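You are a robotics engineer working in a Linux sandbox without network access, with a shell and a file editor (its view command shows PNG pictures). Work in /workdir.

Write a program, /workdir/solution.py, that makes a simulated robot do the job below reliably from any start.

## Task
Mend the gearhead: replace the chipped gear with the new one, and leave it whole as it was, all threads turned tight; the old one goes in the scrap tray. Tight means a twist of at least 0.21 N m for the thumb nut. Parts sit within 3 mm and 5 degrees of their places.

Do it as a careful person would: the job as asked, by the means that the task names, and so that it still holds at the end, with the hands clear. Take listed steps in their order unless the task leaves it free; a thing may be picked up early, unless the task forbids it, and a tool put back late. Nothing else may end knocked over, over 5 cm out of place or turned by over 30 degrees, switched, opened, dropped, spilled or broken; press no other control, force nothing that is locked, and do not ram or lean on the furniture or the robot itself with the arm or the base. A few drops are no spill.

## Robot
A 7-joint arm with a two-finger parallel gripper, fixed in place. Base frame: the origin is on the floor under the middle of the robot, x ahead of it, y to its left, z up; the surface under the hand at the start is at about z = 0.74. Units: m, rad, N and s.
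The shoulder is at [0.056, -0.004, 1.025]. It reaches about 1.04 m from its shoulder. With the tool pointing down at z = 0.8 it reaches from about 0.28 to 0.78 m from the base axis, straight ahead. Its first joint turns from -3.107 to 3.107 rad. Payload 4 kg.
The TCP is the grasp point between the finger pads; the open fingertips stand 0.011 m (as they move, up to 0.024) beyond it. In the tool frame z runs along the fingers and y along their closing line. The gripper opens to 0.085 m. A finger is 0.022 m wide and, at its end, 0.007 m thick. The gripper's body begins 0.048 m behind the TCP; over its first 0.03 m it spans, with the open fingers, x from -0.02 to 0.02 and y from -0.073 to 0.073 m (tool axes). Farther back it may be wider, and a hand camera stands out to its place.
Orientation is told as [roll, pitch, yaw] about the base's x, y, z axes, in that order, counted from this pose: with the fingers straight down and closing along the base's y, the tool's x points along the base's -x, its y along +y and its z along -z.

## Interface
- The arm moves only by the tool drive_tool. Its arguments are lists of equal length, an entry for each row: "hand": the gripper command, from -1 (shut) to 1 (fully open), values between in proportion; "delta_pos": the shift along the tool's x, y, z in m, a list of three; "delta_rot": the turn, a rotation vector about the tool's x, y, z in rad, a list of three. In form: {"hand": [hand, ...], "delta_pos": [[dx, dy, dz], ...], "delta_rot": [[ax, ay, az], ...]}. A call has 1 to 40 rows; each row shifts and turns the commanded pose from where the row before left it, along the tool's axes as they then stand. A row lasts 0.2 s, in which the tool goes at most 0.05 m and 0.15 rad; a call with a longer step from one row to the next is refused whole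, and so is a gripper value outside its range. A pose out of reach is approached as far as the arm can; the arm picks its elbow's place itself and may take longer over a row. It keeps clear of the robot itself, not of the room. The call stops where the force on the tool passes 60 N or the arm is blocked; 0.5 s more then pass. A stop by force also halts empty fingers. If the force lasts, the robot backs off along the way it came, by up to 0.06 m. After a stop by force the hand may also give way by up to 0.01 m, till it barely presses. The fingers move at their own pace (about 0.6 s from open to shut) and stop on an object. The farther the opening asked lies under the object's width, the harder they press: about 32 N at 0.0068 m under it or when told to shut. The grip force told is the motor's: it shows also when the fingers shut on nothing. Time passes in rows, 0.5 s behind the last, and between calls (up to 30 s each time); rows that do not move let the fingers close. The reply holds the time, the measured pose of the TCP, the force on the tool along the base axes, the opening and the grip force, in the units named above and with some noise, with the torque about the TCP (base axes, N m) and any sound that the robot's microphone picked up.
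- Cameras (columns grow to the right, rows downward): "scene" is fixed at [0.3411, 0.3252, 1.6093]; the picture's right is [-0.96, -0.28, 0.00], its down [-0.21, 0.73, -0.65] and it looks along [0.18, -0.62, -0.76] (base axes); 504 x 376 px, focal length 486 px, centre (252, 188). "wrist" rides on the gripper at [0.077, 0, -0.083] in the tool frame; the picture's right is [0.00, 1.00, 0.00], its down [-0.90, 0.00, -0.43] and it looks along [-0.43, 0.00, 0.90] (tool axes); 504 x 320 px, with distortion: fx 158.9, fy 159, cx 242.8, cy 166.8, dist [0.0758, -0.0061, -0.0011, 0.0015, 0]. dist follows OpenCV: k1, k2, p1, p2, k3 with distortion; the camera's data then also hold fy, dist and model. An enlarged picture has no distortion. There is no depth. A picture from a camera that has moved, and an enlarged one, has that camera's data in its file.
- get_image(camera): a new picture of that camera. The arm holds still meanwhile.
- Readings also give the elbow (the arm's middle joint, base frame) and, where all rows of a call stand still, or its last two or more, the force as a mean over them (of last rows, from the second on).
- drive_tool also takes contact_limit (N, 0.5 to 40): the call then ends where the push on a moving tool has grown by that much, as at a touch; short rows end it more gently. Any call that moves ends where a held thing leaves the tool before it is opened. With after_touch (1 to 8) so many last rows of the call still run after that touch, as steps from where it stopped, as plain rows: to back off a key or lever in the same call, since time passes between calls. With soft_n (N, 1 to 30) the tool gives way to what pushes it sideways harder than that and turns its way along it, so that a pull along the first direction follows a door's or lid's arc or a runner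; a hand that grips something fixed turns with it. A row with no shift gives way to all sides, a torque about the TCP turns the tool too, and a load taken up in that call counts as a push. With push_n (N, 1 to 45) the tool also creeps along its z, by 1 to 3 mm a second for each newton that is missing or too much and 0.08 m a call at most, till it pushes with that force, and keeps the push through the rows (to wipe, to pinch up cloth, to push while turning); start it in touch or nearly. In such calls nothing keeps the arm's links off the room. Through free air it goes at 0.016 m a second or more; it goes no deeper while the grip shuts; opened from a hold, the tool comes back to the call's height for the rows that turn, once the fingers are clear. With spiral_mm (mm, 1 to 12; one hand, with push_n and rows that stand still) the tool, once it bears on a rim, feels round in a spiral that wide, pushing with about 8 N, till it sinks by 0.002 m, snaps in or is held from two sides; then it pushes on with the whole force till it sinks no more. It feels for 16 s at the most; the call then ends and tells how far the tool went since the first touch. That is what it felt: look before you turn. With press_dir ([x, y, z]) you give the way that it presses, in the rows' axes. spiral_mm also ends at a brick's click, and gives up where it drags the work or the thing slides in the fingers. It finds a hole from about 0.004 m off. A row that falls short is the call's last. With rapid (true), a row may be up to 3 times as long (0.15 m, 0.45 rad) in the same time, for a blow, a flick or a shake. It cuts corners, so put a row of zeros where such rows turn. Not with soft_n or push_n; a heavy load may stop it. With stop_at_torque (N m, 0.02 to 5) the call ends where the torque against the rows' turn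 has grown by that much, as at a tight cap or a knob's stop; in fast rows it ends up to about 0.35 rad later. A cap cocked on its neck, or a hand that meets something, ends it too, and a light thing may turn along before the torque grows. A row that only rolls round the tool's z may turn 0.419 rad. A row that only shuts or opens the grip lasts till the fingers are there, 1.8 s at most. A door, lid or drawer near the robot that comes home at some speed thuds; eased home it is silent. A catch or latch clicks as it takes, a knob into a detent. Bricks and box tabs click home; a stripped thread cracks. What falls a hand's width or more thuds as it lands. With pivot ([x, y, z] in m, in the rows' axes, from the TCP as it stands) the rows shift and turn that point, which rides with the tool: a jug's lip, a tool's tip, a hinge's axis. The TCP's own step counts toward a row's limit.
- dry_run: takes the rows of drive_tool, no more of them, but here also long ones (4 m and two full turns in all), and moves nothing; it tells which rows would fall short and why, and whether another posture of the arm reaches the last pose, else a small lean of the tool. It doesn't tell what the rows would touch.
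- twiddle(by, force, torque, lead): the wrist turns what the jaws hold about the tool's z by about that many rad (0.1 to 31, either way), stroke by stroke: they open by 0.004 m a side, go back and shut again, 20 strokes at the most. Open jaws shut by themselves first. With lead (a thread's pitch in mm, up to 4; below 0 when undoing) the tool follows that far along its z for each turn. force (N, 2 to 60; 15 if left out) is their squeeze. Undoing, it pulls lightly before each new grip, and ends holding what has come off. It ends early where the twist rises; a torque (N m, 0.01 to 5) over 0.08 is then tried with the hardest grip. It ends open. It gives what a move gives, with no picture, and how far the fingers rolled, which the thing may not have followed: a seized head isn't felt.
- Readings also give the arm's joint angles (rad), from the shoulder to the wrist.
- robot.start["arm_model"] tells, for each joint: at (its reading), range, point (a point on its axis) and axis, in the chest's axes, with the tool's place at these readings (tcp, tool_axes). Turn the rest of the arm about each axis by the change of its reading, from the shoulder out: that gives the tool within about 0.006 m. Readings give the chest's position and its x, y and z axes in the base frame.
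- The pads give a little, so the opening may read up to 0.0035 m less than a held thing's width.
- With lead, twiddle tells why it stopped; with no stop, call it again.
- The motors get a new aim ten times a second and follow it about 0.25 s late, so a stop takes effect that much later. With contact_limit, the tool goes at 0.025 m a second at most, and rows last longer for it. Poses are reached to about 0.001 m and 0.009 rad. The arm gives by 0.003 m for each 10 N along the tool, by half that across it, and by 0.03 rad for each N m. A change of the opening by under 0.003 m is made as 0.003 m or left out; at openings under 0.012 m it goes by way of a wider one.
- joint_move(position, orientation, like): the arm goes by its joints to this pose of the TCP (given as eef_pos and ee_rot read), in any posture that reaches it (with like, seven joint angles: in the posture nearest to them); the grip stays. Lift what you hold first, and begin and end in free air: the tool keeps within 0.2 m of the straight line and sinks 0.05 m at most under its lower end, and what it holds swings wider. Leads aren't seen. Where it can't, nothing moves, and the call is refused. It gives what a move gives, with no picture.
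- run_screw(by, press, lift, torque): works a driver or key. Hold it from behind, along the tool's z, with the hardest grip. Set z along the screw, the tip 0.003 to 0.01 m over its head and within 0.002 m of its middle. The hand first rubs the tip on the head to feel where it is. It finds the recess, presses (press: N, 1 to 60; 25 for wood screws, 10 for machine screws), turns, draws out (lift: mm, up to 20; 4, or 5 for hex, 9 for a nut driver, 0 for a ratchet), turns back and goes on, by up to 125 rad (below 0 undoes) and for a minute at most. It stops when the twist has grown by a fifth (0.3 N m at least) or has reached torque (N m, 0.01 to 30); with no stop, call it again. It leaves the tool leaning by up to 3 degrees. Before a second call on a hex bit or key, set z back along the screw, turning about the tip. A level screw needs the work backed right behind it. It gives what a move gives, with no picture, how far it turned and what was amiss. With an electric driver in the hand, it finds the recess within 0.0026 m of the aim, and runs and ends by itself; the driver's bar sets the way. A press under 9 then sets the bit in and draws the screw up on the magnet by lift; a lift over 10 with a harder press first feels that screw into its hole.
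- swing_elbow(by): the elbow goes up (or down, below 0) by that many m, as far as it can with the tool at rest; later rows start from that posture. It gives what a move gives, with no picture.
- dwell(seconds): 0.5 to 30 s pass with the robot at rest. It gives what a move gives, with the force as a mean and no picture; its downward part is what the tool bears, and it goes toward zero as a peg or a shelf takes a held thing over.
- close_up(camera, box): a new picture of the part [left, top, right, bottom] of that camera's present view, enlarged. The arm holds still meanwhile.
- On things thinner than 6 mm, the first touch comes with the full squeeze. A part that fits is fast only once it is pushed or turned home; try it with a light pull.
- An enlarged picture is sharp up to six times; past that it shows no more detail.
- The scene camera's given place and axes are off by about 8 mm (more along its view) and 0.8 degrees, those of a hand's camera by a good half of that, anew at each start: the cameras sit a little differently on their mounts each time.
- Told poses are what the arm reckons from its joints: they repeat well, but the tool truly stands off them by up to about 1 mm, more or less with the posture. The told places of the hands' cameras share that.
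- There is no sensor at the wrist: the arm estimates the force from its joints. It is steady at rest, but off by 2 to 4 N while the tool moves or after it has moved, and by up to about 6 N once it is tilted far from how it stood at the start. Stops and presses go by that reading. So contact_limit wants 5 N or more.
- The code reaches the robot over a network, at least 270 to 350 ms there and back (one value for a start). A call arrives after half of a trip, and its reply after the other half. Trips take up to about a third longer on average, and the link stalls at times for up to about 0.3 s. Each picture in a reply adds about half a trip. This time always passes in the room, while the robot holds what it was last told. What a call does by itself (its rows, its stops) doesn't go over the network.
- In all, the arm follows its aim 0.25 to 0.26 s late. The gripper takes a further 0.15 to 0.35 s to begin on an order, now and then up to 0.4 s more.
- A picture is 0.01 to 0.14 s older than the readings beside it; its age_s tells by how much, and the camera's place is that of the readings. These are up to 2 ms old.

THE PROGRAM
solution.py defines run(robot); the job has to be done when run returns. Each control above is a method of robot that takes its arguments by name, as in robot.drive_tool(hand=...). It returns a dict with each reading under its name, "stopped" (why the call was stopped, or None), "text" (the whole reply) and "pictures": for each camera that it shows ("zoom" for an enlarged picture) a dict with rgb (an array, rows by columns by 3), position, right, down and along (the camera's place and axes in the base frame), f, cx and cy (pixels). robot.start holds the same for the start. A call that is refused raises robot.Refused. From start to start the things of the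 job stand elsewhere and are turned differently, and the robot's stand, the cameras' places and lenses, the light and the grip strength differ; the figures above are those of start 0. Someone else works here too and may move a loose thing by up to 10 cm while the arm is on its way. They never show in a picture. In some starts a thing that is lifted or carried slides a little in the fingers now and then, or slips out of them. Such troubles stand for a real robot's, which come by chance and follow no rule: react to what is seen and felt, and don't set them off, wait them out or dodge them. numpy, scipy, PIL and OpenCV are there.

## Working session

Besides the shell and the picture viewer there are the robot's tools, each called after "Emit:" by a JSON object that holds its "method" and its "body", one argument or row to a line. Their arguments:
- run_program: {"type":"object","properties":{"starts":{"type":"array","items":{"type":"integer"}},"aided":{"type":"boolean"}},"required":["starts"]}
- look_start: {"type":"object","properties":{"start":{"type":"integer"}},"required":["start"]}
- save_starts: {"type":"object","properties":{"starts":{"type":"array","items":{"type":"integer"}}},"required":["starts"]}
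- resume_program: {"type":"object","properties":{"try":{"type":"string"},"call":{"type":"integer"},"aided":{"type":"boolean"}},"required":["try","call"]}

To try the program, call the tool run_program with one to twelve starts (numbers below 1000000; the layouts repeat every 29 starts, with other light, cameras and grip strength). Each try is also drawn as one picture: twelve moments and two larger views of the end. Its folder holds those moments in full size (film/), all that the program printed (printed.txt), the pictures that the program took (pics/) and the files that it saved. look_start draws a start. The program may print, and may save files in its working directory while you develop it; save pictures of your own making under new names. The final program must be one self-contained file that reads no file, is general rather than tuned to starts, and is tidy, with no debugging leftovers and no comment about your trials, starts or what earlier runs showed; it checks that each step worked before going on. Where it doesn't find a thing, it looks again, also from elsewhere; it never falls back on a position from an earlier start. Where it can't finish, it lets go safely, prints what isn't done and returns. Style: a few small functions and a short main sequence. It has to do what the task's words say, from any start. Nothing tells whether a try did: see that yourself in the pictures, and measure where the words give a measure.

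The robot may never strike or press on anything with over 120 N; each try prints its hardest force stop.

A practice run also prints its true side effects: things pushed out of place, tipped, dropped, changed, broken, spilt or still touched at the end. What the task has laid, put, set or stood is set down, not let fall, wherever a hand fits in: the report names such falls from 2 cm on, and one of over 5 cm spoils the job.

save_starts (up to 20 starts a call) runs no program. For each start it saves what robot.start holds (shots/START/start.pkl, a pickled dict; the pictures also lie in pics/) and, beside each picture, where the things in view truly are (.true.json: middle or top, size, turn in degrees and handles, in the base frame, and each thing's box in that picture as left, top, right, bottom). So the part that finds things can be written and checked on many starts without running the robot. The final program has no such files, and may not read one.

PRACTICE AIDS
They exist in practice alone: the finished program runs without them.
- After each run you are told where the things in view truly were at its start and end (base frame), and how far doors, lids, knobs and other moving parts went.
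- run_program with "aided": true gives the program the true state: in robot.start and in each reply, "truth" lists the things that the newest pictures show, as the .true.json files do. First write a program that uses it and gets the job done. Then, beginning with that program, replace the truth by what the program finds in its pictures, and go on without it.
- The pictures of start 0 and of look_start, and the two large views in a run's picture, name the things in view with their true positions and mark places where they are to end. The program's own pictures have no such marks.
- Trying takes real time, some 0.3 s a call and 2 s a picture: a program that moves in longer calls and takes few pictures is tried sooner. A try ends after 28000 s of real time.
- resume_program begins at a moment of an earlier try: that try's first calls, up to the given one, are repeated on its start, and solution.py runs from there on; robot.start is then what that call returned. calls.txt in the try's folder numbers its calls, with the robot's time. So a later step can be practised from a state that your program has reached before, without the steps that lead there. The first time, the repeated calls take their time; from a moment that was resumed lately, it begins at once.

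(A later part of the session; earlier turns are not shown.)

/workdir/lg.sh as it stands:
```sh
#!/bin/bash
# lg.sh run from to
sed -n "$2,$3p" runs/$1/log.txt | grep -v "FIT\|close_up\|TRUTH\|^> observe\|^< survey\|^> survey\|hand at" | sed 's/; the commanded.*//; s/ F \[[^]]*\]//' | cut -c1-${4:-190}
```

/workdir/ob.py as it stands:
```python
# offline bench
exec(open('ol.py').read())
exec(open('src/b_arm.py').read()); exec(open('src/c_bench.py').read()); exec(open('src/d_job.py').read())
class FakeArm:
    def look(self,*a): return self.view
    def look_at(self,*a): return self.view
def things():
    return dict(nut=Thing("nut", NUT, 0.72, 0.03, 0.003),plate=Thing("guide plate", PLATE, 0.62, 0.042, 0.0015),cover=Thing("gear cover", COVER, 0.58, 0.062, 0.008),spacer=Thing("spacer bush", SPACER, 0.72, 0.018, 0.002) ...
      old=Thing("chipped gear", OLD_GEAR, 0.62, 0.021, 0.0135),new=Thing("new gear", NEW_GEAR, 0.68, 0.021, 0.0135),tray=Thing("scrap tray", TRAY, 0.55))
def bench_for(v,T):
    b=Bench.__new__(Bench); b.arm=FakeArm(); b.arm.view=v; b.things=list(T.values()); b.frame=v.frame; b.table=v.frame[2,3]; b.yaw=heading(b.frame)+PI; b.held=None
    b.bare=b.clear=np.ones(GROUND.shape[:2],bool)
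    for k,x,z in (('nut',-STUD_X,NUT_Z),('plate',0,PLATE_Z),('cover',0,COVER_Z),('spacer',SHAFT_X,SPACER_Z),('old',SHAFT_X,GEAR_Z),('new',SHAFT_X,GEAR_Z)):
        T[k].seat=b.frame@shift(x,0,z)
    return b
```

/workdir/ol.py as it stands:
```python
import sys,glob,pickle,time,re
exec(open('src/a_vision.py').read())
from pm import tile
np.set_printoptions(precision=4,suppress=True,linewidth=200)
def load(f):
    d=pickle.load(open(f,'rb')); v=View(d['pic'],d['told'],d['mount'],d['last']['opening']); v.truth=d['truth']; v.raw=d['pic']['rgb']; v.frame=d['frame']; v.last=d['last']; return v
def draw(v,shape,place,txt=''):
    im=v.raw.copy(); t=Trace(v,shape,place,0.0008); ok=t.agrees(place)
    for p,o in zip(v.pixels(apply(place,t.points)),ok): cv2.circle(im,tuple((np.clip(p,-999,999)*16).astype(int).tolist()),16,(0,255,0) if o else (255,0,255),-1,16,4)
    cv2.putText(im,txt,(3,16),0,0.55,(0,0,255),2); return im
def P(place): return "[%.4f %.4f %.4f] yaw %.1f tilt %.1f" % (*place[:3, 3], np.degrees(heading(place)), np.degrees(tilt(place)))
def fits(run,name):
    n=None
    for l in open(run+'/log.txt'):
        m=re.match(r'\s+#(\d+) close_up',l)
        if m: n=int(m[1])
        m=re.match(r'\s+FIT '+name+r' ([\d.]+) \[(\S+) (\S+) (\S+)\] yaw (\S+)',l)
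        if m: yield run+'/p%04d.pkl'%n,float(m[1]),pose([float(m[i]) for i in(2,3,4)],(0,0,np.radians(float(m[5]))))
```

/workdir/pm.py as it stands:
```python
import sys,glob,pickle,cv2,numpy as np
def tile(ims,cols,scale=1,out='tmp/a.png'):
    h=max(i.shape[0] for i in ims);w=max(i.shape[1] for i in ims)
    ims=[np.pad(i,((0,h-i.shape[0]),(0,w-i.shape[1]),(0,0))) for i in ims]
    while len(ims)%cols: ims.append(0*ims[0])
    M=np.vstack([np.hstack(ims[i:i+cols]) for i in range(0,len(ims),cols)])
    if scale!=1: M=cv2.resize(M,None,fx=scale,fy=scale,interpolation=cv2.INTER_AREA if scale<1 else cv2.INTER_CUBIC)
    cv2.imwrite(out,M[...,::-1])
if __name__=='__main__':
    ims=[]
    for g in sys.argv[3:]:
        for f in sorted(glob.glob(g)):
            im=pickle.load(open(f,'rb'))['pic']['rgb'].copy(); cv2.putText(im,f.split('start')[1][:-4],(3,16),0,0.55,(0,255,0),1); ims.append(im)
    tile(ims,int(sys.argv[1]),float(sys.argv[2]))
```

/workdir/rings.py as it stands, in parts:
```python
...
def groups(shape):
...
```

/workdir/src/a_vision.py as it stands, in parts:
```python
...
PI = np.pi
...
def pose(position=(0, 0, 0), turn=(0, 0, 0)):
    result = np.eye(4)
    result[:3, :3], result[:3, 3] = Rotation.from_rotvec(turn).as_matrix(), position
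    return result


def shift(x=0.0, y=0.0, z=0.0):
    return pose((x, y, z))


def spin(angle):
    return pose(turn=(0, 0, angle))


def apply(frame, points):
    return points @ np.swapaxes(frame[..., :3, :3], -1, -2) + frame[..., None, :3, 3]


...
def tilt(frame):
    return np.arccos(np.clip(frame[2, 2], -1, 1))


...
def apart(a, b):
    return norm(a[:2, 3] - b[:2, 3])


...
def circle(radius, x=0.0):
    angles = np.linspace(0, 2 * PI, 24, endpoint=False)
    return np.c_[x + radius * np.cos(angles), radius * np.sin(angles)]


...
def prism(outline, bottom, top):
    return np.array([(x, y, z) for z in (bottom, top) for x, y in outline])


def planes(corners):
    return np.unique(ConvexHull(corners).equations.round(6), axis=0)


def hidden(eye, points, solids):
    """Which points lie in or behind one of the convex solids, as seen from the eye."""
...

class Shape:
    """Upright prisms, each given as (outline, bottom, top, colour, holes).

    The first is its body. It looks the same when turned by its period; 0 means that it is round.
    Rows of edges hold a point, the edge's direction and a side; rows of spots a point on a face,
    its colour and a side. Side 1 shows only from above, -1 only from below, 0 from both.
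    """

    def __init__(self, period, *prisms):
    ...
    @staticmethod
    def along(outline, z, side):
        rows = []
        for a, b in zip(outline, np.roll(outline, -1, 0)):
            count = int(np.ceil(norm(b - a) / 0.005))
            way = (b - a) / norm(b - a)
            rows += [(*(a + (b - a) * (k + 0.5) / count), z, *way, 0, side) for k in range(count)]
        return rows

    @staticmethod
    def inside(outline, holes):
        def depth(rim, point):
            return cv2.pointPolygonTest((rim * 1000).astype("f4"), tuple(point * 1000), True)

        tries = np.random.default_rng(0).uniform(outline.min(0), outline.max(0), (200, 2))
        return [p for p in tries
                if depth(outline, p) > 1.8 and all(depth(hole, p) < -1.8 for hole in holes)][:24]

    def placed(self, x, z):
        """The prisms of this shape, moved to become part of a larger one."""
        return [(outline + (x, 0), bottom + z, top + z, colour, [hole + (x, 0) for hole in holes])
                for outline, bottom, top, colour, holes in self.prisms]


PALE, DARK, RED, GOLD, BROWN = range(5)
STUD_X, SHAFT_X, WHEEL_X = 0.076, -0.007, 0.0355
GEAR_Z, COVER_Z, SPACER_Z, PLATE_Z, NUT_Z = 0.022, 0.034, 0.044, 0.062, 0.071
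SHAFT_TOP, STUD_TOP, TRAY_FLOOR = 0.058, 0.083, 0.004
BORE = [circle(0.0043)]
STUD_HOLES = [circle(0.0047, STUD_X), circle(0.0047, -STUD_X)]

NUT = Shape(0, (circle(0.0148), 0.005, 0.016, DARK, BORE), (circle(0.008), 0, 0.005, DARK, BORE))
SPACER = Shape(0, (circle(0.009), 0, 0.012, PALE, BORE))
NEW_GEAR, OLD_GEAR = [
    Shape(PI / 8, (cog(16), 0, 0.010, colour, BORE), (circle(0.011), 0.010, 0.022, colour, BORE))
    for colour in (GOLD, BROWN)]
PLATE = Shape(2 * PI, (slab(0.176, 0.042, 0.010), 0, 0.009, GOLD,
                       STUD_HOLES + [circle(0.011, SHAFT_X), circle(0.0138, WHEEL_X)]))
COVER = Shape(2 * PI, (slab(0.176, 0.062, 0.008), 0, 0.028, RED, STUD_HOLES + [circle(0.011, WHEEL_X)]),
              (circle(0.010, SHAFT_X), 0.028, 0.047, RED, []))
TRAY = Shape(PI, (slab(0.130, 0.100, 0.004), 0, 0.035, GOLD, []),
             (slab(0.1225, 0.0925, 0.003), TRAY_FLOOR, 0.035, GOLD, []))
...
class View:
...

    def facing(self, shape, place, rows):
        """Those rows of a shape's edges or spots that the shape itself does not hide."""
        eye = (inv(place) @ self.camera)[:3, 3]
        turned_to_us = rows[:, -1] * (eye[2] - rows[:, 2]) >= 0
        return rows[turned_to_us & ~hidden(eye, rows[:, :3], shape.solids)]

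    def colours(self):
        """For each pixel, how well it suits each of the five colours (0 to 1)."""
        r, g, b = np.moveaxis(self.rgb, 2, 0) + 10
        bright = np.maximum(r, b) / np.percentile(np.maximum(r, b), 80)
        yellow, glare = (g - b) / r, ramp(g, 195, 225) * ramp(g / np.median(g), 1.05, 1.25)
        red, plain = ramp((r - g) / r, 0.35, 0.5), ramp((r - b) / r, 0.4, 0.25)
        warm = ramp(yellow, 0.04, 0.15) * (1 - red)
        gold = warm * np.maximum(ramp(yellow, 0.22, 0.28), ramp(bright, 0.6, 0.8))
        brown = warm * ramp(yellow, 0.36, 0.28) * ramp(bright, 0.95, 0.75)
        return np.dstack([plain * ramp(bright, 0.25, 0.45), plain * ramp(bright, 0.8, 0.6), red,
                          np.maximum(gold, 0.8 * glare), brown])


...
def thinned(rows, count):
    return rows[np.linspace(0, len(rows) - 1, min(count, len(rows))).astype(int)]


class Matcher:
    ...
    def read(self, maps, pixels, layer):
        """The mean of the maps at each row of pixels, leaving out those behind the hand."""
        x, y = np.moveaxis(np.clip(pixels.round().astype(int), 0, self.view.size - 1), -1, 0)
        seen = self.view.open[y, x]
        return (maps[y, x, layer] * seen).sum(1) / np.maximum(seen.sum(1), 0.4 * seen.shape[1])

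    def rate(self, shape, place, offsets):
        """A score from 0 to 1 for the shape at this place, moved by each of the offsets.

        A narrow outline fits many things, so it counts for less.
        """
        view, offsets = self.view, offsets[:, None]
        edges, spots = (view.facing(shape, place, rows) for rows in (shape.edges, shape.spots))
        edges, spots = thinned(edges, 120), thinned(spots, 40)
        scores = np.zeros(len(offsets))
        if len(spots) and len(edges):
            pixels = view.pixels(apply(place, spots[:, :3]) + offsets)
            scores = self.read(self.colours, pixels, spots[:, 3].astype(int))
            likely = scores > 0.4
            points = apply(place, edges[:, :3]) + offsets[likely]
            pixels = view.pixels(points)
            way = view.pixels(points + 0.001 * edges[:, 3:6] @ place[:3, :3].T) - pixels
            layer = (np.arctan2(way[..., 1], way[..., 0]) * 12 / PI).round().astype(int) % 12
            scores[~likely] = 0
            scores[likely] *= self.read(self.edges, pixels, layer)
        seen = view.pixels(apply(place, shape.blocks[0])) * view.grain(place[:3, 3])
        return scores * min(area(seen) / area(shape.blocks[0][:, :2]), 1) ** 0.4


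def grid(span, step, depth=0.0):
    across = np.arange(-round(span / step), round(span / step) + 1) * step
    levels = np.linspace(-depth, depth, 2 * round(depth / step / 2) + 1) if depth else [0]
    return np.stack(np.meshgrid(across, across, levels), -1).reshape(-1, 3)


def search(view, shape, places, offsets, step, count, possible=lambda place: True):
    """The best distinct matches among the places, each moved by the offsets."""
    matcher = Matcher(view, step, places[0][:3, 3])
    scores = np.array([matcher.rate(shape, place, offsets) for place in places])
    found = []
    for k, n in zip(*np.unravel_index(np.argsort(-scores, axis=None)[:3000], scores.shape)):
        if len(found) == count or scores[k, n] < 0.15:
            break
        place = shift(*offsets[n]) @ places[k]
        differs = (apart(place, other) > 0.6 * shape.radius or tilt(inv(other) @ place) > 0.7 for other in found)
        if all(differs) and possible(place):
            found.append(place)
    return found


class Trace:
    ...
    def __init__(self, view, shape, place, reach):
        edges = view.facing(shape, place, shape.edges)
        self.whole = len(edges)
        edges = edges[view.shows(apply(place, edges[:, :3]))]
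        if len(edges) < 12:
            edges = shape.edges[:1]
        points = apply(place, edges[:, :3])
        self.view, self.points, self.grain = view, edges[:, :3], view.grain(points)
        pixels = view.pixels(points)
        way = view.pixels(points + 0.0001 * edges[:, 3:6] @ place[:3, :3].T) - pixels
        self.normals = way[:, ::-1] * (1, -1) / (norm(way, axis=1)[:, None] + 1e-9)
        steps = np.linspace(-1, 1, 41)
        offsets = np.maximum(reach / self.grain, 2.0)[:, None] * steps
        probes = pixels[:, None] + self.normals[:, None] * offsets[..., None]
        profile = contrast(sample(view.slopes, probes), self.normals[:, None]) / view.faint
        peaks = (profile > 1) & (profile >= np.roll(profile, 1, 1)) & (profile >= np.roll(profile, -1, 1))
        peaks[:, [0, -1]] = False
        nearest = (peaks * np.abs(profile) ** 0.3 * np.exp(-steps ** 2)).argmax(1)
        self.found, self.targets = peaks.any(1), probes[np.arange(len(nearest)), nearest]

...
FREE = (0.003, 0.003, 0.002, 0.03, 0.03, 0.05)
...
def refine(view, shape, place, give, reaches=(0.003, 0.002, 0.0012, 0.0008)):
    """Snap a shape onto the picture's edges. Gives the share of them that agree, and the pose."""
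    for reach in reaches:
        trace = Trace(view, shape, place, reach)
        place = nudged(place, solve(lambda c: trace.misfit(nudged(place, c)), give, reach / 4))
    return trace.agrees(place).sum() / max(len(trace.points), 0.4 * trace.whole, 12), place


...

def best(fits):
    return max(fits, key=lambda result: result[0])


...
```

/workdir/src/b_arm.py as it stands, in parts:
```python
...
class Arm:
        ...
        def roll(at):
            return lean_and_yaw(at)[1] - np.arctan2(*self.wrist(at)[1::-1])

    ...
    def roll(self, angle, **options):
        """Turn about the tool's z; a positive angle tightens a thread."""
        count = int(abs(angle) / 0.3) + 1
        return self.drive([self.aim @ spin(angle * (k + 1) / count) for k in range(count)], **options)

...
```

```bash
cd /workdir && ./lg.sh 012_start94 554 860 210 | grep -v "observe None" | head -120
```

```text
DROP chipped gear at [-0.0078 -0.0177  0.0701] call 232
  #233 drive 2 t 523.4 [0.2988, -0.4711, 0.8465] [-0.001, 0.004, 0.78] o 0.0295 g 0.0 j7 -1.274   
< carry TROUBLE DROPPED
< put TROUBLE DROPPED
LETGO chipped gear slipped True local [-0.0075 -0.0351  0.0701]
> let_go t 523.4 call 233
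  #234 drive 1 t 524.9 [0.2988, -0.4712, 0.8463] [0.005, -0.003, 0.78] o 0.0328 g 0.0 j7 -1.271   
  #235 drive 13 t 528.3 [0.3455, -0.3883, 1.0599] [-0.004, 0.002, 2.358] o 0.0328 g 0.0 j7 0.003   
> locate chipped gear t 528.3 call 236
  #237 drive 7 t 531.2 [0.2985, -0.4706, 0.8534] [0.002, -0.01, 1.562] o 0.0853 g 0.1 j7 -0.593   
  #239 drive 11 t 536.4 [0.2974, -0.4713, 1.0607] [-0.002, 0.0, 0.785] o 0.0853 g 0.0 j7 -1.255   
> guesses chipped gear t 536.4 call 239
< guesses ['[0.3212 -0.4788 0.7986] yaw -141.0 tilt 36.0', '[0.3107 -0.4546 0.7757] yaw 34.7 tilt 72.0', '[0.3149 -0.4713 0.8094] yaw -157.5 tilt 126.0', '[0.3279 -0.4630 0.7831] yaw -58.8 tilt 36.0', '[0.3149 
  #246 drive 13 t 578.7 [0.2985, -0.4718, 1.0594] [0.0, 0.0, 2.358] o 0.0853 g 0.0 j7 0.194   
> guesses chipped gear t 578.7 call 246
< guesses ['[0.1709 -0.5953 0.7923] yaw -161.7 tilt 90.0', '[0.1777 -0.4199 0.7613] yaw 132.2 tilt 90.0', '[0.2240 -0.3861 0.7768] yaw -46.0 tilt 90.0', '[0.3227 -0.4705 0.8094] yaw 40.5 tilt 126.0', '[0.3311 -
< observe [0.1653 -0.6095 0.7803] yaw -159.5 tilt 90.5
< observe [0.2247 -0.3831 0.7673] yaw -50.8 tilt 88.1
  #253 drive 15 t 614.2 [0.1658, -0.6099, 0.8641] [0.002, -0.005, 0.787] o 0.0853 g 0.0 j7 -0.927   
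  #255 drive 7 t 618.5 [0.2249, -0.3834, 0.8521] [-0.002, 0.0, 0.785] o 0.0853 g 0.0 j7 -1.171   
  #257 drive 25 t 626.4 [0.2982, -0.471, 1.0592] [0.003, 0.003, -2.351] o 0.0853 g 0.2 j7 1.607   
> guesses chipped gear t 626.4 call 257
< guesses ['[0.1763 -0.5832 0.7788] yaw -169.2 tilt 108.0', '[0.3186 -0.4523 0.8078] yaw 49.6 tilt 90.0', '[0.3233 -0.4617 0.7923] yaw -128.6 tilt 90.0', '[0.3270 -0.4607 0.7939] yaw 20.2 tilt 126.0', '[0.3006 
< observe [0.3297 -0.4687 0.8050] yaw 48.5 tilt 90.3| truth [ 0.318 -0.467] foot 0.754 yaw -123.0 tilt 85 err [11.7 -1.7]
< observe [0.3269 -0.4721 0.7845] yaw -129.7 tilt 90.7| truth [ 0.318 -0.467] foot 0.754 yaw -123.0 tilt 85 err [ 8.9 -5.1]
  #264 drive 25 t 671.0 [0.3297, -0.4688, 0.8892] [0.0, -0.003, 0.783] o 0.0853 g 0.0 j7 -1.295   
  #266 drive 1 t 675.2 [0.3268, -0.4728, 0.869] [0.0, -0.004, 0.787] o 0.0853 g 0.0 j7 -1.281   
< observe [0.3249 -0.4749 0.7831] yaw -132.6 tilt 90.1| truth [ 0.318 -0.467] foot 0.754 yaw -123.0 tilt 85 err [ 6.9 -7.9]
> locate scrap tray t 675.2 call 267
  #268 drive 8 t 682.3 [0.1309, -0.665, 0.8526] [0.0, -0.007, 0.787] o 0.0853 g 0.1 j7 -0.876   
< observe [0.1312 -0.6653 0.7390] yaw -159.3 tilt 0.0| truth [ 0.131 -0.666] foot 0 yaw 21.0 tilt None err [0.2 0.7]
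> pinch chipped gear t 682.3 call 269
  #270 drive 15 t 687.8 [0.3012, -0.454, 0.8431] [-0.002, -0.548, -0.748] o 0.0612 g 0.1 j7 -1.707   
  #271 drive 16 t 691.8 [0.3137, -0.4642, 0.8011] [0.0, -0.548, -0.738] o 0.0612 g 0.0 j7 -1.695 {'contact_limit': 7}  
  #272 drive 1 t 693.7 [0.3133, -0.4642, 0.8015] [0.002, -0.549, -0.738] o 0.0407 g 44.3 j7 -1.695   
< pinch in hand [0.0039 -0.0002 -0.0239] yaw -78.4 tilt 58.7 at [0.3249 -0.4749 0.7831] yaw -132.6 tilt 90.1 
> set_down t 693.7 call 272
< set_down TROUBLE there is no room for it on the table
LETGO chipped gear slipped False local [-0.0232 -0.0133  0.0441]
> let_go t 693.7 call 272
> set_down t 693.7 call 272
< set_down TROUBLE there is no room for it on the table
> lower t 693.7 call 272
  #273 drive 15 t 695.2 [0.3133, -0.464, 0.8015] [0.002, -0.548, -0.738] o 0.0407 g 44.5 j7 -1.693 {'contact_limit': 7} stopped in row 4: the force on the tool changed by as much as was asked
< lower False over 0.0218
> release t 695.2 call 273
  #274 drive 1 t 696.7 [0.3133, -0.464, 0.8015] [0.002, -0.548, -0.738] o 0.0608 g 0.1 j7 -1.695   
  #275 drive 1 t 698.1 [0.3132, -0.4644, 0.8014] [0.002, -0.548, -0.738] o 0.0727 g 0.0 j7 -1.693   
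  #276 drive 5 t 699.9 [0.313, -0.4646, 0.8507] [0.002, -0.55, -0.738] o 0.0727 g 0.2 j7 -1.714   
  #277 drive 25 t 705.7 [0.3472, -0.3879, 1.059] [0.002, -0.002, 2.356] o 0.0727 g 0.0 j7 0.054   
> locate chipped gear t 705.7 call 278
  #279 drive 13 t 709.7 [0.3247, -0.4759, 0.868] [-0.002, 0.004, 0.779] o 0.0853 g 0.0 j7 -1.246   
< observe [0.3270 -0.4721 0.7814] yaw -133.8 tilt 88.7| truth [ 0.318 -0.467] foot 0.755 yaw -125.0 tilt 85 err [ 9.  -5.1]
> locate scrap tray t 709.7 call 280
  #281 drive 8 t 716.3 [0.1314, -0.6658, 0.8551] [-0.002, 0.004, 0.78] o 0.0853 g 0.0 j7 -0.852   
< observe [0.1312 -0.6654 0.7390] yaw -159.5 tilt 0.0| truth [ 0.131 -0.666] foot 0 yaw 21.0 tilt None err [0.2 0.6]
> pinch chipped gear t 716.3 call 282
  #283 drive 15 t 722.4 [0.3069, -0.4529, 0.8451] [0.002, -0.55, -0.77] o 0.0605 g 0.0 j7 -1.599   
  #284 drive 20 t 727.2 [0.3173, -0.4642, 0.7955] [0.0, -0.553, -0.773] o 0.0608 g 0.5 j7 -1.7 {'contact_limit': 7}  
  #285 drive 1 t 729.2 [0.3207, -0.4605, 0.7983] [0.009, -0.553, -0.766] o 0.0432 g 44.3 j7 -1.693   
< pinch in hand [0.0018 -0.0042 -0.0210] yaw -78.1 tilt 57.1 at [0.3270 -0.4721 0.7814] yaw -133.8 tilt 88.7 
> set_down t 729.2 call 285
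> put t 729.2 call 285
> carry t 729.2 call 285
  #286 drive 6 t 732.3 [0.3181, -0.4652, 0.8483] [-0.005, -0.553, -0.773] o 0.0407 g 44.2 j7 -1.669 {'contact_limit': 20}  
  #287 drive 21 t 737.3 [0.0616, -0.4758, 0.7909] [0.021, 1.0, 0.806] o 0.031 g 0.8 j7 -0.021   
< carry [0.0527 -0.4898 0.7390] yaw -22.6 tilt 0.0
> lower t 737.3 call 287
  #288 drive 24 t 738.0 [0.0612, -0.4755, 0.7904] [0.023, 1.002, 0.806] o 0.0 g 36.5 j7 -0.023 {'contact_limit': 7} stopped in row 1: the held thing left the tool
< lower TROUBLE it slipped out of the fingers
< put TROUBLE it slipped out of the fingers
< set_down TROUBLE it slipped out of the fingers
LETGO chipped gear slipped True local [ 0.1806 -0.195   0.0385]
> let_go t 738.0 call 288
  #289 drive 1 t 739.4 [0.0612, -0.4755, 0.7905] [0.021, 1.002, 0.806] o 0.0328 g 0.1 j7 -0.023   
  #290 drive 4 t 741.0 [0.0608, -0.4761, 0.8218] [0.021, 1.002, 0.804] o 0.0328 g 0.2 j7 0.079   
  #291 drive 22 t 746.2 [0.346, -0.387, 1.0602] [-0.003, 0.002, 2.358] o 0.0328 g 0.1 j7 2.913   
> locate chipped gear t 746.2 call 292
  #293 drive 21 t 752.0 [0.0521, -0.4907, 0.8218] [0.002, -0.005, 0.911] o 0.0853 g 0.1 j7 1.993   
  #295 drive 7 t 761.5 [0.0533, -0.4892, 1.0601] [-0.002, 0.002, 0.792] o 0.0853 g 0.0 j7 2.061   
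> guesses chipped gear t 761.5 call 295
< guesses ['[0.0673 -0.4932 0.7787] yaw 0.0 tilt 144.0', '[0.0703 -0.4932 0.7545] yaw 0.0 tilt 0.0', '[0.0703 -0.4928 0.7632] yaw 82.1 tilt 144.0', '[0.0670 -0.4943 0.7787] yaw -113.6 tilt 144.0', '[0.0589 -0.4
< observe [0.0720 -0.4906 0.7390] yaw 1.1 tilt 0.0| truth [ 0.073 -0.491] foot 0.74 yaw 24.0 tilt 0 err [-1.   0.4]
  #302 drive 7 t 826.5 [0.072, -0.4906, 0.8224] [0.003, -0.003, 0.799] o 0.0853 g 0.1 j7 1.852   
< observe [0.0728 -0.4892 0.7390] yaw 1.0 tilt 0.0| truth [ 0.073 -0.491] foot 0.74 yaw 24.0 tilt 0 err [-0.2  1.8]
> locate scrap tray t 826.5 call 303
  #304 drive 5 t 839.1 [0.1319, -0.6655, 0.8531] [-0.002, 0.0, 0.79] o 0.0853 g 0.1 j7 2.009   
< observe [0.1313 -0.6656 0.7390] yaw -159.4 tilt 0.0| truth [ 0.131 -0.666] foot 0 yaw 21.0 tilt None err [0.3 0.4]
> locate chipped gear t 839.1 call 305
  #306 drive 5 t 843.2 [0.0723, -0.4891, 0.823] [0.0, 0.002, 0.799] o 0.0853 g 0.1 j7 1.838   
< observe [0.0730 -0.4895 0.7390] yaw 0.9 tilt 0.0| truth [ 0.073 -0.491] foot 0.74 yaw 24.0 tilt 0 err [0.  1.5]
> pick chipped gear t 843.2 call 307
  #308 drive 1 t 853.8 [0.073, -0.4894, 0.8194] [0.002, 0.0, 0.799] o 0.0418 g 0.0 j7 1.836   
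  #309 drive 10 t 856.6 [0.0736, -0.4892, 0.777] [0.002, 0.0, 0.799] o 0.0418 g 0.0 j7 1.803 {'contact_limit': 9}  
  #310 drive 1 t 858.2 [0.0734, -0.4895, 0.7775] [0.002, 0.0, 0.806] o 0.0223 g 44.3 j7 1.808   
< observe [0.0726 -0.4889 0.7390] yaw 1.0 tilt 0.0| truth [ 0.073 -0.491] foot 0.74 yaw 24.0 tilt 0 err [-0.4  2.1]
< pick in hand [-0.0001 0.0009 -0.0385] yaw -45.2 tilt 0.1 at [0.0726 -0.4889 0.7390] yaw 1.0 tilt 0.0 | truth [ 0.073 -0.491] foot 0.74 yaw 24.0 tilt 0 err [-0.4  2.1]
> put t 858.2 call 311
> carry t 858.2 call 311
  #312 drive 3 t 861.7 [0.0731, -0.4895, 0.8037] [0.002, 0.0, 0.806] o 0.0223 g 44.7 j7 1.833 {'contact_limit': 20}  
  #313 drive 11 t 864.8 [0.1322, -0.6663, 0.8243] [-0.004, 0.005, 0.756] o 0.0223 g 44.3 j7 1.96   
< carry [0.1313 -0.6656 0.7430] yaw -1.9 tilt 0.0
> lower t 864.8 call 313
  #314 drive 26 t 871.0 [0.1323, -0.6658, 0.7815] [-0.004, 0.005, 0.756] o 0.0223 g 44.5 j7 1.944 {'contact_limit': 7} stopped in row 26: the force on the tool changed by as much as was asked
< lower True over -0.0002
> release t 871.0 call 314
  #315 drive 1 t 872.4 [0.1323, -0.6658, 0.7814] [-0.002, 0.005, 0.756] o 0.0425 g 0.0 j7 1.944   
  #316 drive 4 t 874.0 [0.1327, -0.6663, 0.812] [0.0, 0.0, 0.756] o 0.0425 g 0.1 j7 1.958   
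< put True
> locate chipped gear t 874.0 call 316
  #317 drive 1 t 875.7 [0.1325, -0.6663, 0.8194] [0.0, 0.002, 0.756] o 0.0853 g 0.0 j7 1.96   
  #318 drive 1 t 876.8 [0.1311, -0.666, 0.8272] [0.004, -0.004, 0.754] o 0.0853 g 0.0 j7 1.967   
```

```bash
cd /workdir && cp -r src tmp/src_v2 && python3 - <<'EOF'
s=open('src/a_vision.py').read()
a=s.index('class Shape:'); b=s.index('    def placed(self, x, z):')
s=s[:a]+'''def along(outline, z, side):
    """Rows of edges that run round an outline at this height."""
    rows = []
    for a, b in zip(outline, np.roll(outline, -1, 0)):
        count = int(np.ceil(norm(b - a) / 0.005))
        way = (b - a) / norm(b - a)
        rows += [(*(a + (b - a) * (k + 0.5) / count), z, *way, 0, side) for k in range(count)]
    return rows


def inside(outline, holes):
    """Some points well within an outline and clear of its holes."""
    def depth(rim, point):
        return cv2.pointPolygonTest((rim * 1000).astype("f4"), tuple(point * 1000), True)

    tries = np.random.default_rng(0).uniform(outline.min(0), outline.max(0), (200, 2))
    return [p for p in tries if depth(outline, p) > 1.8 and all(depth(hole, p) < -1.8 for hole in holes)][:24]


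class Shape:
    """Upright prisms, each given as (outline, bottom, top, colour, holes).

    The first is its body. It looks the same when turned by its period; 0 means that it is round.
    Rows of edges hold a point, the edge's direction and a side: 1 shows only from above, -1 only
    from below, 0 from both. Rows of spots hold a point on a face, the face's normal and its colour.
    """

    def __init__(self, period, *prisms):
        self.period, self.prisms = period, prisms
        self.blocks, self.solids, edges, spots = [], [], [], []
        for outline, bottom, top, colour, holes in prisms:
            toothed = len(outline) > 24
            core = circle(norm(outline, axis=1).min()) if toothed else outline
            self.blocks.append(prism(outline, bottom, top))
            self.solids.append(planes(prism(core, bottom, top)))
            for z, side in ((bottom, -1), (top, 1)):
                edges += along(outline, z, side * toothed)
                edges += [row for hole in holes for row in along(hole, z, side)]
                spots += [(*point, z, 0, 0, side, colour) for point in inside(core, holes)]
            spots += [(x, y, z, dy, -dx, 0, colour) for x, y, z, dx, dy, *_ in along(core, (bottom + top) / 2, 0)]
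        self.edges, self.spots = np.array(edges), np.array(spots)
        self.points = np.vstack([self.edges[:, :3], self.spots[:, :3], np.zeros(3)])
        self.radius, self.middle = norm(self.edges[:, :2], axis=1).max(), self.blocks[0].mean(0)
        self.long = self.radius > 0.05

    def edges_from(self, eye):
        """The edges that show from this point, the outlines of walls included; none lies on another."""
        rows = [self.edges[self.edges[:, 6] * (eye[2] - self.edges[:, 2]) >= 0]]
        sight = (self.middle - eye) / norm(self.middle - eye)
        for outline, bottom, top, *_ in self.prisms * (abs(sight[2]) < 0.7):
            rays = (outline - eye[:2]) @ (1, 1j)
            ends = outline[np.angle(rays / rays.mean()).argsort()[[0, -1]]]
            rows += [(*end, z, 0, 0, 1, 0) for end in ends for z in np.arange(bottom + 0.0007, top, 0.001)]
        rows = np.vstack(rows)
        rows = rows[~hidden(eye, rows[:, :3], self.solids)]
        rays = rows[:, :3] - eye
        cells = rays * norm(self.middle - eye) / norm(rays, axis=1, keepdims=True) // 0.001
        return rows[np.sort(np.unique(cells @ (1, 1e4, 1e8), return_index=True)[1])]

    def spots_from(self, eye):
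        """The spots on faces that are turned to this point."""
        rays = eye - self.spots[:, :3]
        rows = self.spots[(rays * self.spots[:, 3:6]).sum(1) > 0.6 * norm(rays, axis=1)]
        return rows[~hidden(eye, rows[:, :3], self.solids)]

    def turns(self, step, span=np.inf):
        """Turns about z that move the rim step by step, by up to span either way."""
        count = int(np.ceil(min(self.period / 2 * self.radius, span) / step - 0.5))
        return [spin(k * step / self.radius) for k in range(-count, count + 1)]

    def tumbles(self):
        """The ways in which it may lie after a fall, as poses with its middle at the origin."""
        rolls = np.arange(-10 * self.long, 11) * PI / 10
        rolls = rolls[np.abs(rolls) < 1.6] if len(self.prisms) == 1 else rolls
        if self.long:
            turns = list(product(rolls, np.linspace(-0.45, 0.45, 7), np.arange(0, PI, 0.1)))
        else:
            turns = [(roll, 0, yaw) for roll in rolls for yaw in np.arange(0, 2 * PI, 0.3 / (np.sin(roll) + 0.04))]
        return [pose(turn=turn) @ shift(*-self.middle) for turn in Rotation.from_euler("xyz", turns).as_rotvec()]

    def centre(self, place):
        return apply(place, self.middle[None])[0]

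    def resting(self, place):
        """It as it is turned in this place, with its middle over the origin and nothing below that."""
        return shift(*-self.centre(place)[:2], -apply(place, self.points)[:, 2].min()) @ place

    def either_way(self, place):
        """The place and, if the shape is long, the same with its ends swapped."""
        return [place, place @ spin(PI)][:1 + self.long]

'''+s[b:]
a=s.index('    def facing(self'); b=s.index('    def colours(self)')
s=s[:a]+'''    def eye(self, place):
        """Where the camera is, in the axes of a place."""
        return (inv(place) @ self.camera)[:3, 3]

'''+s[b:]
s=s.replace('''        edges, spots = (view.facing(shape, place, rows) for rows in (shape.edges, shape.spots))
        edges, spots = thinned(edges, 120), thinned(spots, 40)
''','''        edges, spots = thinned(shape.edges_from(view.eye(place)), 120), thinned(shape.spots_from(view.eye(place)), 40)
''')
s=s.replace('spots[:, 3].astype(int))','spots[:, 6].astype(int))')
s=s.replace('edges = view.facing(shape, place, shape.edges)','edges = shape.edges_from(view.eye(place))')
s=s.replace('''def search(view, shape, places, offsets, step, count, possible=lambda place: True):
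    """The best distinct matches among the places, each moved by the offsets."""''','''def search(view, shape, places, offsets, step, count, possible=lambda place: True, askew=PI):
    """The best matches among the places, each moved by the offsets, that lie apart or that much askew."""''')
s=s.replace('''        differs = (apart(place, other) > 0.6 * shape.radius or tilt(inv(other) @ place) > 0.7 for other in found)
''','''        differs = (norm((shape.centre(place) - shape.centre(other))[:2]) > 0.6 * shape.radius
                   or tilt(inv(other) @ place) > askew for other in found)
''')
s=s.replace('''def best(fits):''','''def fit_tumbled(view, shape, guess, span):
    """The best fit of a shape that lies any way up, with its middle within span of the guess's."""
    step = 0.005 if shape.long else 0.002
    places = [shift(*shape.centre(guess)) @ tumble for tumble in shape.tumbles()]
    matches = search(view, shape, places, grid(span, step, 0.6 * span), step, 12, askew=0.4)
    reaches = (step, step, 0.003, 0.002, 0.002, 0.0012, 0.0008)
    return best(refine(view, shape, place, np.multiply(FREE, 3), reaches)
                for match in matches + [guess] for place in shape.either_way(match))


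def best(fits):''')
open('src/a_vision.py','w').write(s)
EOF
cat > coll.py <<'EOF'
# collect observe calls of a batch: picture, thing, guess-ish, truth
import sys,glob,re,pickle
out=[]
for run in sorted(glob.glob(sys.argv[1])):
    L=open(run+'/log.txt').read().split('\n'); n=None
    for i,l in enumerate(L):
        m=re.match(r'> observe (?:left |right )?(.*) t \S+ call (\d+)',l)
        if m: name,n,F=m[1],int(m[2])+1,[]
        m=re.match(r'\s+FIT .*? ([\d.]+) \[(\S+) (\S+) (\S+)\] yaw (\S+) tilt (\S+)',l)
        if m and n: F.append([float(x) for x in m.groups()])
        if l.startswith('< observe') and n:
            out.append(dict(f=run+'/p%04d.pkl'%n,name=name,fits=F,ok='None' not in l[:15],line=l)); n=None
pickle.dump(out,open(sys.argv[2],'wb')); print(len(out))
EOF
python3 coll.py 'runs/012_*' tmp/obs12.pkl; python3 coll.py 'runs/011_*' tmp/obs11.pkl
cat > t3.py <<'EOF'
exec(open('ob.py').read())
from multiprocessing import Pool
SH={'thumb nut':NUT,'spacer bush':SPACER,'new gear':NEW_GEAR,'chipped gear':OLD_GEAR,'guide plate':PLATE,'gear cover':COVER,'scrap tray':TRAY}
obs=pickle.load(open('tmp/obs12.pkl','rb'))
def one(o):
    v=load(o['f']); sh=SH[o['name']]
    q,x,y,z,yaw,tl=max(o['fits'])
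    guess=shift(x,y,z)
    ts=[t for t in v.truth if t['name']==o['name']]
    near=[t for t in ts if norm(np.array(t['centre'])-guess[:3,3])<0.035]
    if near: guess=shift(*(np.array(near[0]['centre'])+(0.004,-0.005,0.004)-sh.middle))
    t=time.time(); q2,p=fit_tumbled(v,sh,guess,0.016); t=time.time()-t
    txt='%s %s old %.2f new %.2f tilt %.0f true %s err %s  %.0fs'%(o['f'][14:-4],o['name'][-6:],q,q2,np.degrees(tilt(p)),near[0]['tilt'] if near else None, ((sh.centre(p)-near[0]['centre'])*1000).round() if near else '',t)
    return txt,draw(v,sh,p,'%s %.2f %.0f/%s'%(o['f'][14:-4],q2,np.degrees(tilt(p)),near[0]['tilt'] if near else None))
sel=[]
seen=set()
for o in obs:
    if o['name']=='scrap tray' or not o['fits'] or max(f[5] for f in o['fits'])<15: continue
    d=pickle.load(open(o['f'],'rb')); key=(o['f'][:16],o['name'],tuple(np.round(d['last']['eef_pos'],2)),tuple(np.round(max(o['fits'])[1:3],1)))
    if key in seen: continue
    seen.add(key); sel.append(o)
print(len(sel))
if len(sys.argv)>1: sel=[o for o in sel if re.search(sys.argv[1],o['f']+o['name'])]
with Pool(2) as p: R=p.map(one,sel,1)
for r in R: print(r[0])
pickle.dump(R,open('tmp/t3.pkl','wb'))
EOF
export OMP_NUM_THREADS=1 OPENBLAS_NUM_THREADS=1; time python3 t3.py 'nut|bush'
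```

```text
731
723
161multiprocessing.pool.RemoteTraceback: 
"""
Traceback (most recent call last):
  File "/workdir/t3.py", line 12, in one
    t=time.time(); q2,p=fit_tumbled(v,sh,guess,0.016); t=time.time()-t
                        ~~~~~~~~~~~^^^^^^^^^^^^^^^^^^
  File "<string>", line 472, in fit_tumbled
  File "<string>", line 392, in search
  File "<string>", line 367, in rate
  File "<string>", line 162, in edges_from
TypeError: can't multiply sequence by non-int of type 'numpy.bool'
"""

The above exception was the direct cause of the following exception:

Traceback (most recent call last):
  File "/workdir/t3.py", line 24, in <module>
    with Pool(2) as p: R=p.map(one,sel,1)
                         ~~~~~^^^^^^^^^^^
TypeError: can't multiply sequence by non-int of type 'numpy.bool'

real	0m7.297s
user	0m10.897s
sys	0m1.596s
```

```bash
cd /workdir && sed -i 's/in self.prisms \* (abs(sight\[2\]) < 0.7):/in self.prisms if abs(sight[2]) < 0.7 else ():/' src/a_vision.py && export OMP_NUM_THREADS=1 OPENBLAS_NUM_THREADS=1; time python3 t3.py 'nut|bush'
```

```text
161
87/p0102 mb nut old 0.07 new 0.07 tilt 4 true None err   1s
87/p0105 mb nut old 0.60 new 0.77 tilt 31 true None err   2s
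87/p0111 mb nut old 0.84 new 0.54 tilt 89 true None err   5s
87/p0120 mb nut old 0.96 new 0.53 tilt 81 true None err   2s
87/p0129 mb nut old 0.68 new 0.42 tilt 173 true None err   2s
87/p0132 mb nut old 0.95 new 0.94 tilt 10 true 0 err [-1.  0.  4.]  4s
87/p0143 mb nut old 0.43 new 0.89 tilt 13 true 0 err [-1. -0.  1.]  3s
87/p0153 mb nut old 0.98 new 0.94 tilt 17 true 0 err [ 2.  0. -5.]  2s
87/p0160 mb nut old 0.84 new 0.88 tilt 2 true 0 err [-1. -0.  4.]  4s
88/p0093 mb nut old 0.03 new 0.03 tilt 17 true None err   1s
88/p0096 mb nut old 0.78 new 0.98 tilt 3 true 0 err [ 1.  0. -0.]  3s
88/p0102 mb nut old 0.84 new 1.00 tilt 2 true 0 err [1. 0. 2.]  4s
88/p0114 mb nut old 1.00 new 1.00 tilt 2 true 0 err [1. 0. 2.]  3s
88/p0181 mb nut old 0.00 new 0.47 tilt 118 true None err   1s
88/p0184 mb nut old 0.43 new 0.97 tilt 2 true None err   2s
88/p0197 mb nut old 1.00 new 1.00 tilt 2 true 0 err [1. 0. 2.]  3s
88/p0207 mb nut old 0.93 new 0.98 tilt 3 true 0 err [ 1.  0. -0.]  3s
88/p0214 mb nut old 0.81 new 0.58 tilt 67 true None err   3s
88/p0220 mb nut old 0.80 new 0.59 tilt 120 true None err   2s
88/p0222 mb nut old 0.87 new 0.55 tilt 63 true None err   3s
88/p0231 mb nut old 0.86 new 0.55 tilt 64 true None err   3s
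88/p0240 mb nut old 0.89 new 0.46 tilt 57 true None err   4s
88/p0249 mb nut old 0.88 new 0.62 tilt 63 true None err   3s
88/p0258 mb nut old 0.94 new 0.51 tilt 57 true None err   3s
88/p0267 mb nut old 0.89 new 0.57 tilt 57 true None err   3s
88/p0276 mb nut old 0.91 new 0.71 tilt 62 true None err   2s
89/p0104 mb nut old 0.44 new 0.64 tilt 35 true 149 err [ 1. -1. -0.]  3s
89/p0107 mb nut old 0.72 new 0.72 tilt 44 true 149 err [ 1. -3.  3.]  3s
89/p0113 mb nut old 0.74 new 0.75 tilt 150 true 149 err [ 1. -0. -3.]  4s
89/p0125 mb nut old 0.99 new 0.98 tilt 91 true 90 err [ 1. -3.  1.]  2s
89/p0136 mb nut old 0.76 new 1.00 tilt 2 true 0 err [-0.  0.  2.]  3s
89/p0147 mb nut old 1.00 new 1.00 tilt 2 true 0 err [-1. -0.  3.]  5s
90/p0094 mb nut old 0.07 new 0.41 tilt 87 true None err   1s
90/p0097 mb nut old 0.57 new 0.85 tilt 91 true 90 err [-1.  3. -0.]  4s
90/p0111 mb nut old 0.95 new 0.95 tilt 1 true 0 err [-1. -0. -2.]  3s
90/p0118 mb nut old 0.60 new 0.95 tilt 1 true 0 err [-0.  0.  2.]  3s
90/p0119 mb nut old 0.55 new 0.88 tilt 90 true 90 err [-1.  3.  1.]  4s
90/p0125 mb nut old 0.45 new 0.88 tilt 91 true 90 err [-1.  3.  0.]  2s
90/p0131 mb nut old 0.88 new 0.95 tilt 91 true 90 err [ 0.  4. -0.]  4s
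91/p0100 mb nut old 0.00 new 0.00 tilt 0 true None err   1s
91/p0103 mb nut old 0.75 new 0.83 tilt 6 true 180 err [-0.  1. -6.]  3s
91/p0105 mb nut old 0.64 new 0.83 tilt 4 true 180 err [-0.  1. -5.]  3s
91/p0109 mb nut old 0.75 new 0.82 tilt 178 true 180 err [-1.  1. -2.]  4s
91/p0122 mb nut old 0.90 new 1.00 tilt 2 true 0 err [0. 2. 3.]  3s
91/p0133 mb nut old 1.00 new 1.00 tilt 2 true 0 err [-0.  2.  2.]  3s
91/p0200 mb nut old 0.14 new 0.59 tilt 67 true None err   1s
91/p0203 mb nut old 0.78 new 0.79 tilt 177 true 180 err [-1. -1.  4.]  6s
91/p0206 mb nut old 0.59 new 0.82 tilt 4 true 180 err [ 0.  0. -2.]  4s
91/p0209 mb nut old 0.83 new 0.83 tilt 2 true 180 err [-0.  1. -3.]  3s
93/p0211 r bush old 0.93 new 0.93 tilt 33 true 146 err [0. 1. 1.]  2s
94/p0100 mb nut old 0.23 new 1.00 tilt 2 true 0 err [-0.  1.  2.]  5s
94/p0103 mb nut old 0.86 new 0.95 tilt 3 true 0 err [-1.  1. -1.]  4s
94/p0109 mb nut old 0.98 new 1.00 tilt 2 true 0 err [-1.  1.  2.]  3s
95/p0161 mb nut old 0.98 new 1.00 tilt 2 true 0 err [-1.  0.  2.]  3s
95/p0174 mb nut old 1.00 new 1.00 tilt 2 true 0 err [-1.  1.  3.]  3s
96/p0234 r bush old 1.00 new 0.57 tilt 76 true None err   1s
96/p0240 r bush old 0.95 new 0.66 tilt 84 true None err   2s
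96/p0251 r bush old 0.95 new 0.68 tilt 91 true None err   1s
96/p0261 r bush old 0.97 new 0.70 tilt 93 true None err   2s
96/p0281 r bush old 0.97 new 0.69 tilt 91 true None err   1s
96/p0311 r bush old 0.97 new 0.69 tilt 91 true None err   2s
96/p0321 r bush old 0.95 new 0.67 tilt 91 true None err   2s
97/p0100 mb nut old 0.05 new 0.07 tilt 14 true None err   1s
97/p0103 mb nut old 0.55 new 0.70 tilt 67 true None err   2s
97/p0111 mb nut old 0.51 new 0.58 tilt 32 true None err   1s
97/p0123 mb nut old 0.82 new 0.40 tilt 88 true None err   4s
97/p0133 mb nut old 0.78 new 0.47 tilt 81 true None err   4s
97/p0146 mb nut old 0.85 new 0.85 tilt 12 true 0 err [ 0. -0. -0.]  3s
97/p0150 mb nut old 0.79 new 0.51 tilt 27 true None err   4s
97/p0152 mb nut old 0.91 new 0.43 tilt 75 true None err   2s
97/p0162 mb nut old 0.95 new 0.38 tilt 61 true None err   3s
97/p0172 mb nut old 0.93 new 0.54 tilt 90 true None err   1s
97/p0182 mb nut old 0.92 new 0.45 tilt 26 true None err   2s
97/p0192 mb nut old 0.94 new 0.53 tilt 80 true None err   3s
97/p0212 mb nut old 0.68 new 0.54 tilt 91 true None err   2s
97/p0215 mb nut old 0.91 new 0.56 tilt 76 true None err   4s
97/p0217 mb nut old 0.89 new 0.43 tilt 106 true None err   1s
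97/p0221 mb nut old 0.91 new 0.52 tilt 106 true None err   1s
98/p0165 mb nut old 0.14 new 0.57 tilt 74 true None err   1s
98/p0168 mb nut old 0.65 new 0.98 tilt 2 true 0 err [-4. -1.  5.]  2s
98/p0174 mb nut old 1.00 new 1.00 tilt 2 true 0 err [-3.  1.  2.]  5s
real	1m52.626s
user	3m37.601s
sys	0m1.689s
```

```bash
cd /workdir && cat > t4.py <<'EOF'
import pickle,re,sys,cv2,numpy as np
from pm import tile
R=pickle.load(open('tmp/t3.pkl','rb'))
ims=[r[1] for r in R if re.search(sys.argv[1],r[0])]
raw=[]
for r in R:
    if re.search(sys.argv[1],r[0]):
        im=pickle.load(open('runs/012_start%s.pkl'%r[0].split()[0],'rb'))['pic']['rgb']
        raw.append((255*(im/255)**0.55).astype('u1'))
tile(ims+(raw if len(sys.argv)>3 else []),int(sys.argv[2]),0.75)
EOF
python3 t4.py '91/p0109|91/p0209|89/p0113|88/p0114' 4 raw
```

```text
(no output)
```

View /workdir/tmp/a.png

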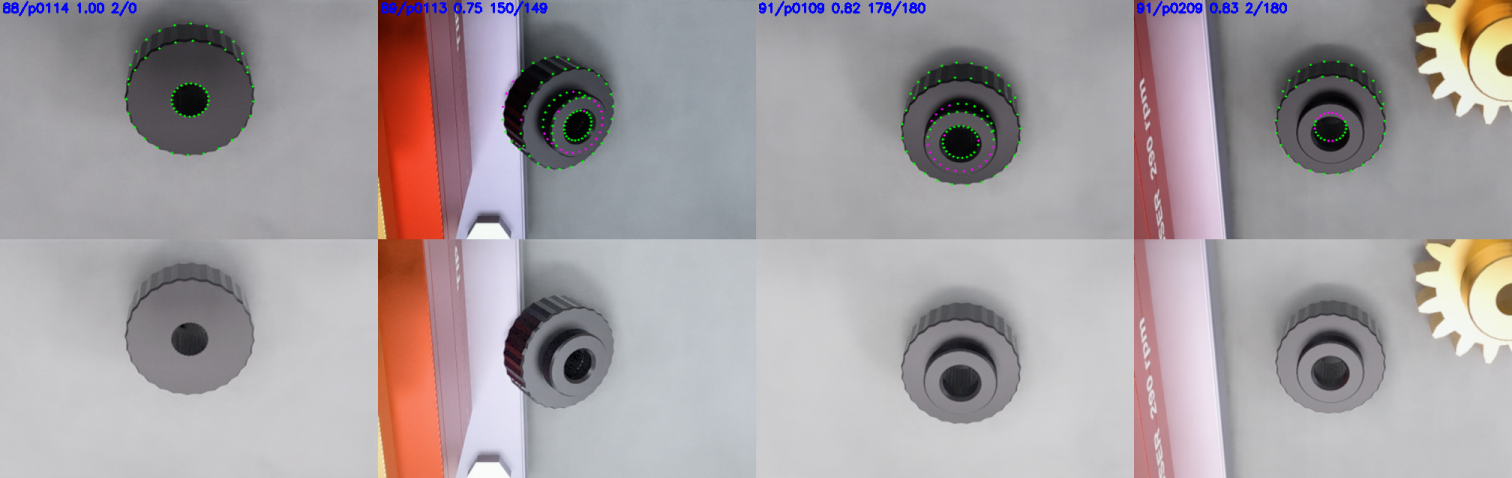

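```bash
cd /workdir && cat > t5.py <<'EOF'
exec(open('ob.py').read())
F=['91/p0109','91/p0209','89/p0113','90/p0131','89/p0125','91/p0203']
V=[load('runs/012_start%s.pkl'%f) for f in F]
base=[]
for v,f in zip(V,F):
    ts=[t for t in v.truth if t['name']=='thumb nut' and t['tilt']>20]; c=np.array(ts[0]['centre'])
    places=[shift(*c)@t for t in NUT.tumbles() if abs(np.degrees(tilt(t))-ts[0]['tilt'])<12]
    m=search(v,NUT,places,grid(0.006,0.002,0.004),0.002,5,askew=0.4)
    base.append(best(refine(v,NUT,p,np.multiply(FREE,3),(0.002,0.002,0.002,0.0012,0.0008)) for p in m)[1])
for r,h,b in product((0.0085,0.009,0.0095),(0.005,0.006),(0.0043,0.0048,0.0052)):
    N=Shape(0, (circle(0.0148), h, 0.016, DARK, BORE), (circle(r), 0, h, DARK, [circle(b)]))
    res=[refine(v,N,p,FREE) for v,p in zip(V,base)]
    print(r,h,b,[round(float(x[0]),2) for x in res],round(np.mean([x[0] for x in res]),3))
EOF
python3 t5.py
```

```text
0.0085 0.005 0.0043 [0.95, 0.81, 0.88, 0.95, 1.0, 0.76] 0.893
0.0085 0.005 0.0048 [0.97, 0.97, 0.92, 0.96, 1.0, 0.88] 0.949
0.0085 0.005 0.0052 [0.98, 0.99, 0.93, 0.95, 1.0, 0.86] 0.952
0.0085 0.006 0.0043 [0.92, 0.87, 0.82, 0.85, 0.91, 0.73] 0.85
0.0085 0.006 0.0048 [0.99, 0.97, 0.94, 0.88, 0.91, 0.94] 0.936
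0.0085 0.006 0.0052 [0.99, 0.98, 0.93, 0.86, 0.91, 0.88] 0.924
0.009 0.005 0.0043 [0.93, 0.84, 0.86, 0.95, 0.98, 0.82] 0.896
0.009 0.005 0.0048 [0.95, 0.96, 0.93, 0.95, 0.98, 0.96] 0.952
0.009 0.005 0.0052 [0.98, 0.99, 0.95, 0.94, 0.98, 0.93] 0.96
0.009 0.006 0.0043 [0.9, 0.88, 0.84, 0.81, 0.89, 0.84] 0.86
0.009 0.006 0.0048 [0.97, 0.97, 0.94, 0.85, 0.89, 0.91] 0.921
0.009 0.006 0.0052 [0.99, 0.99, 0.94, 0.86, 0.89, 0.88] 0.925
0.0095 0.005 0.0043 [0.88, 0.75, 0.85, 0.84, 0.91, 0.82] 0.843
0.0095 0.005 0.0048 [0.85, 0.76, 0.89, 0.84, 0.91, 0.91] 0.861
0.0095 0.005 0.0052 [0.92, 0.94, 0.92, 0.86, 0.91, 0.95] 0.915
0.0095 0.006 0.0043 [0.79, 0.76, 0.81, 0.76, 0.78, 0.73] 0.771
0.0095 0.006 0.0048 [0.78, 0.71, 0.89, 0.78, 0.78, 0.85] 0.799
0.0095 0.006 0.0052 [0.84, 0.86, 0.93, 0.79, 0.78, 0.86] 0.843
```

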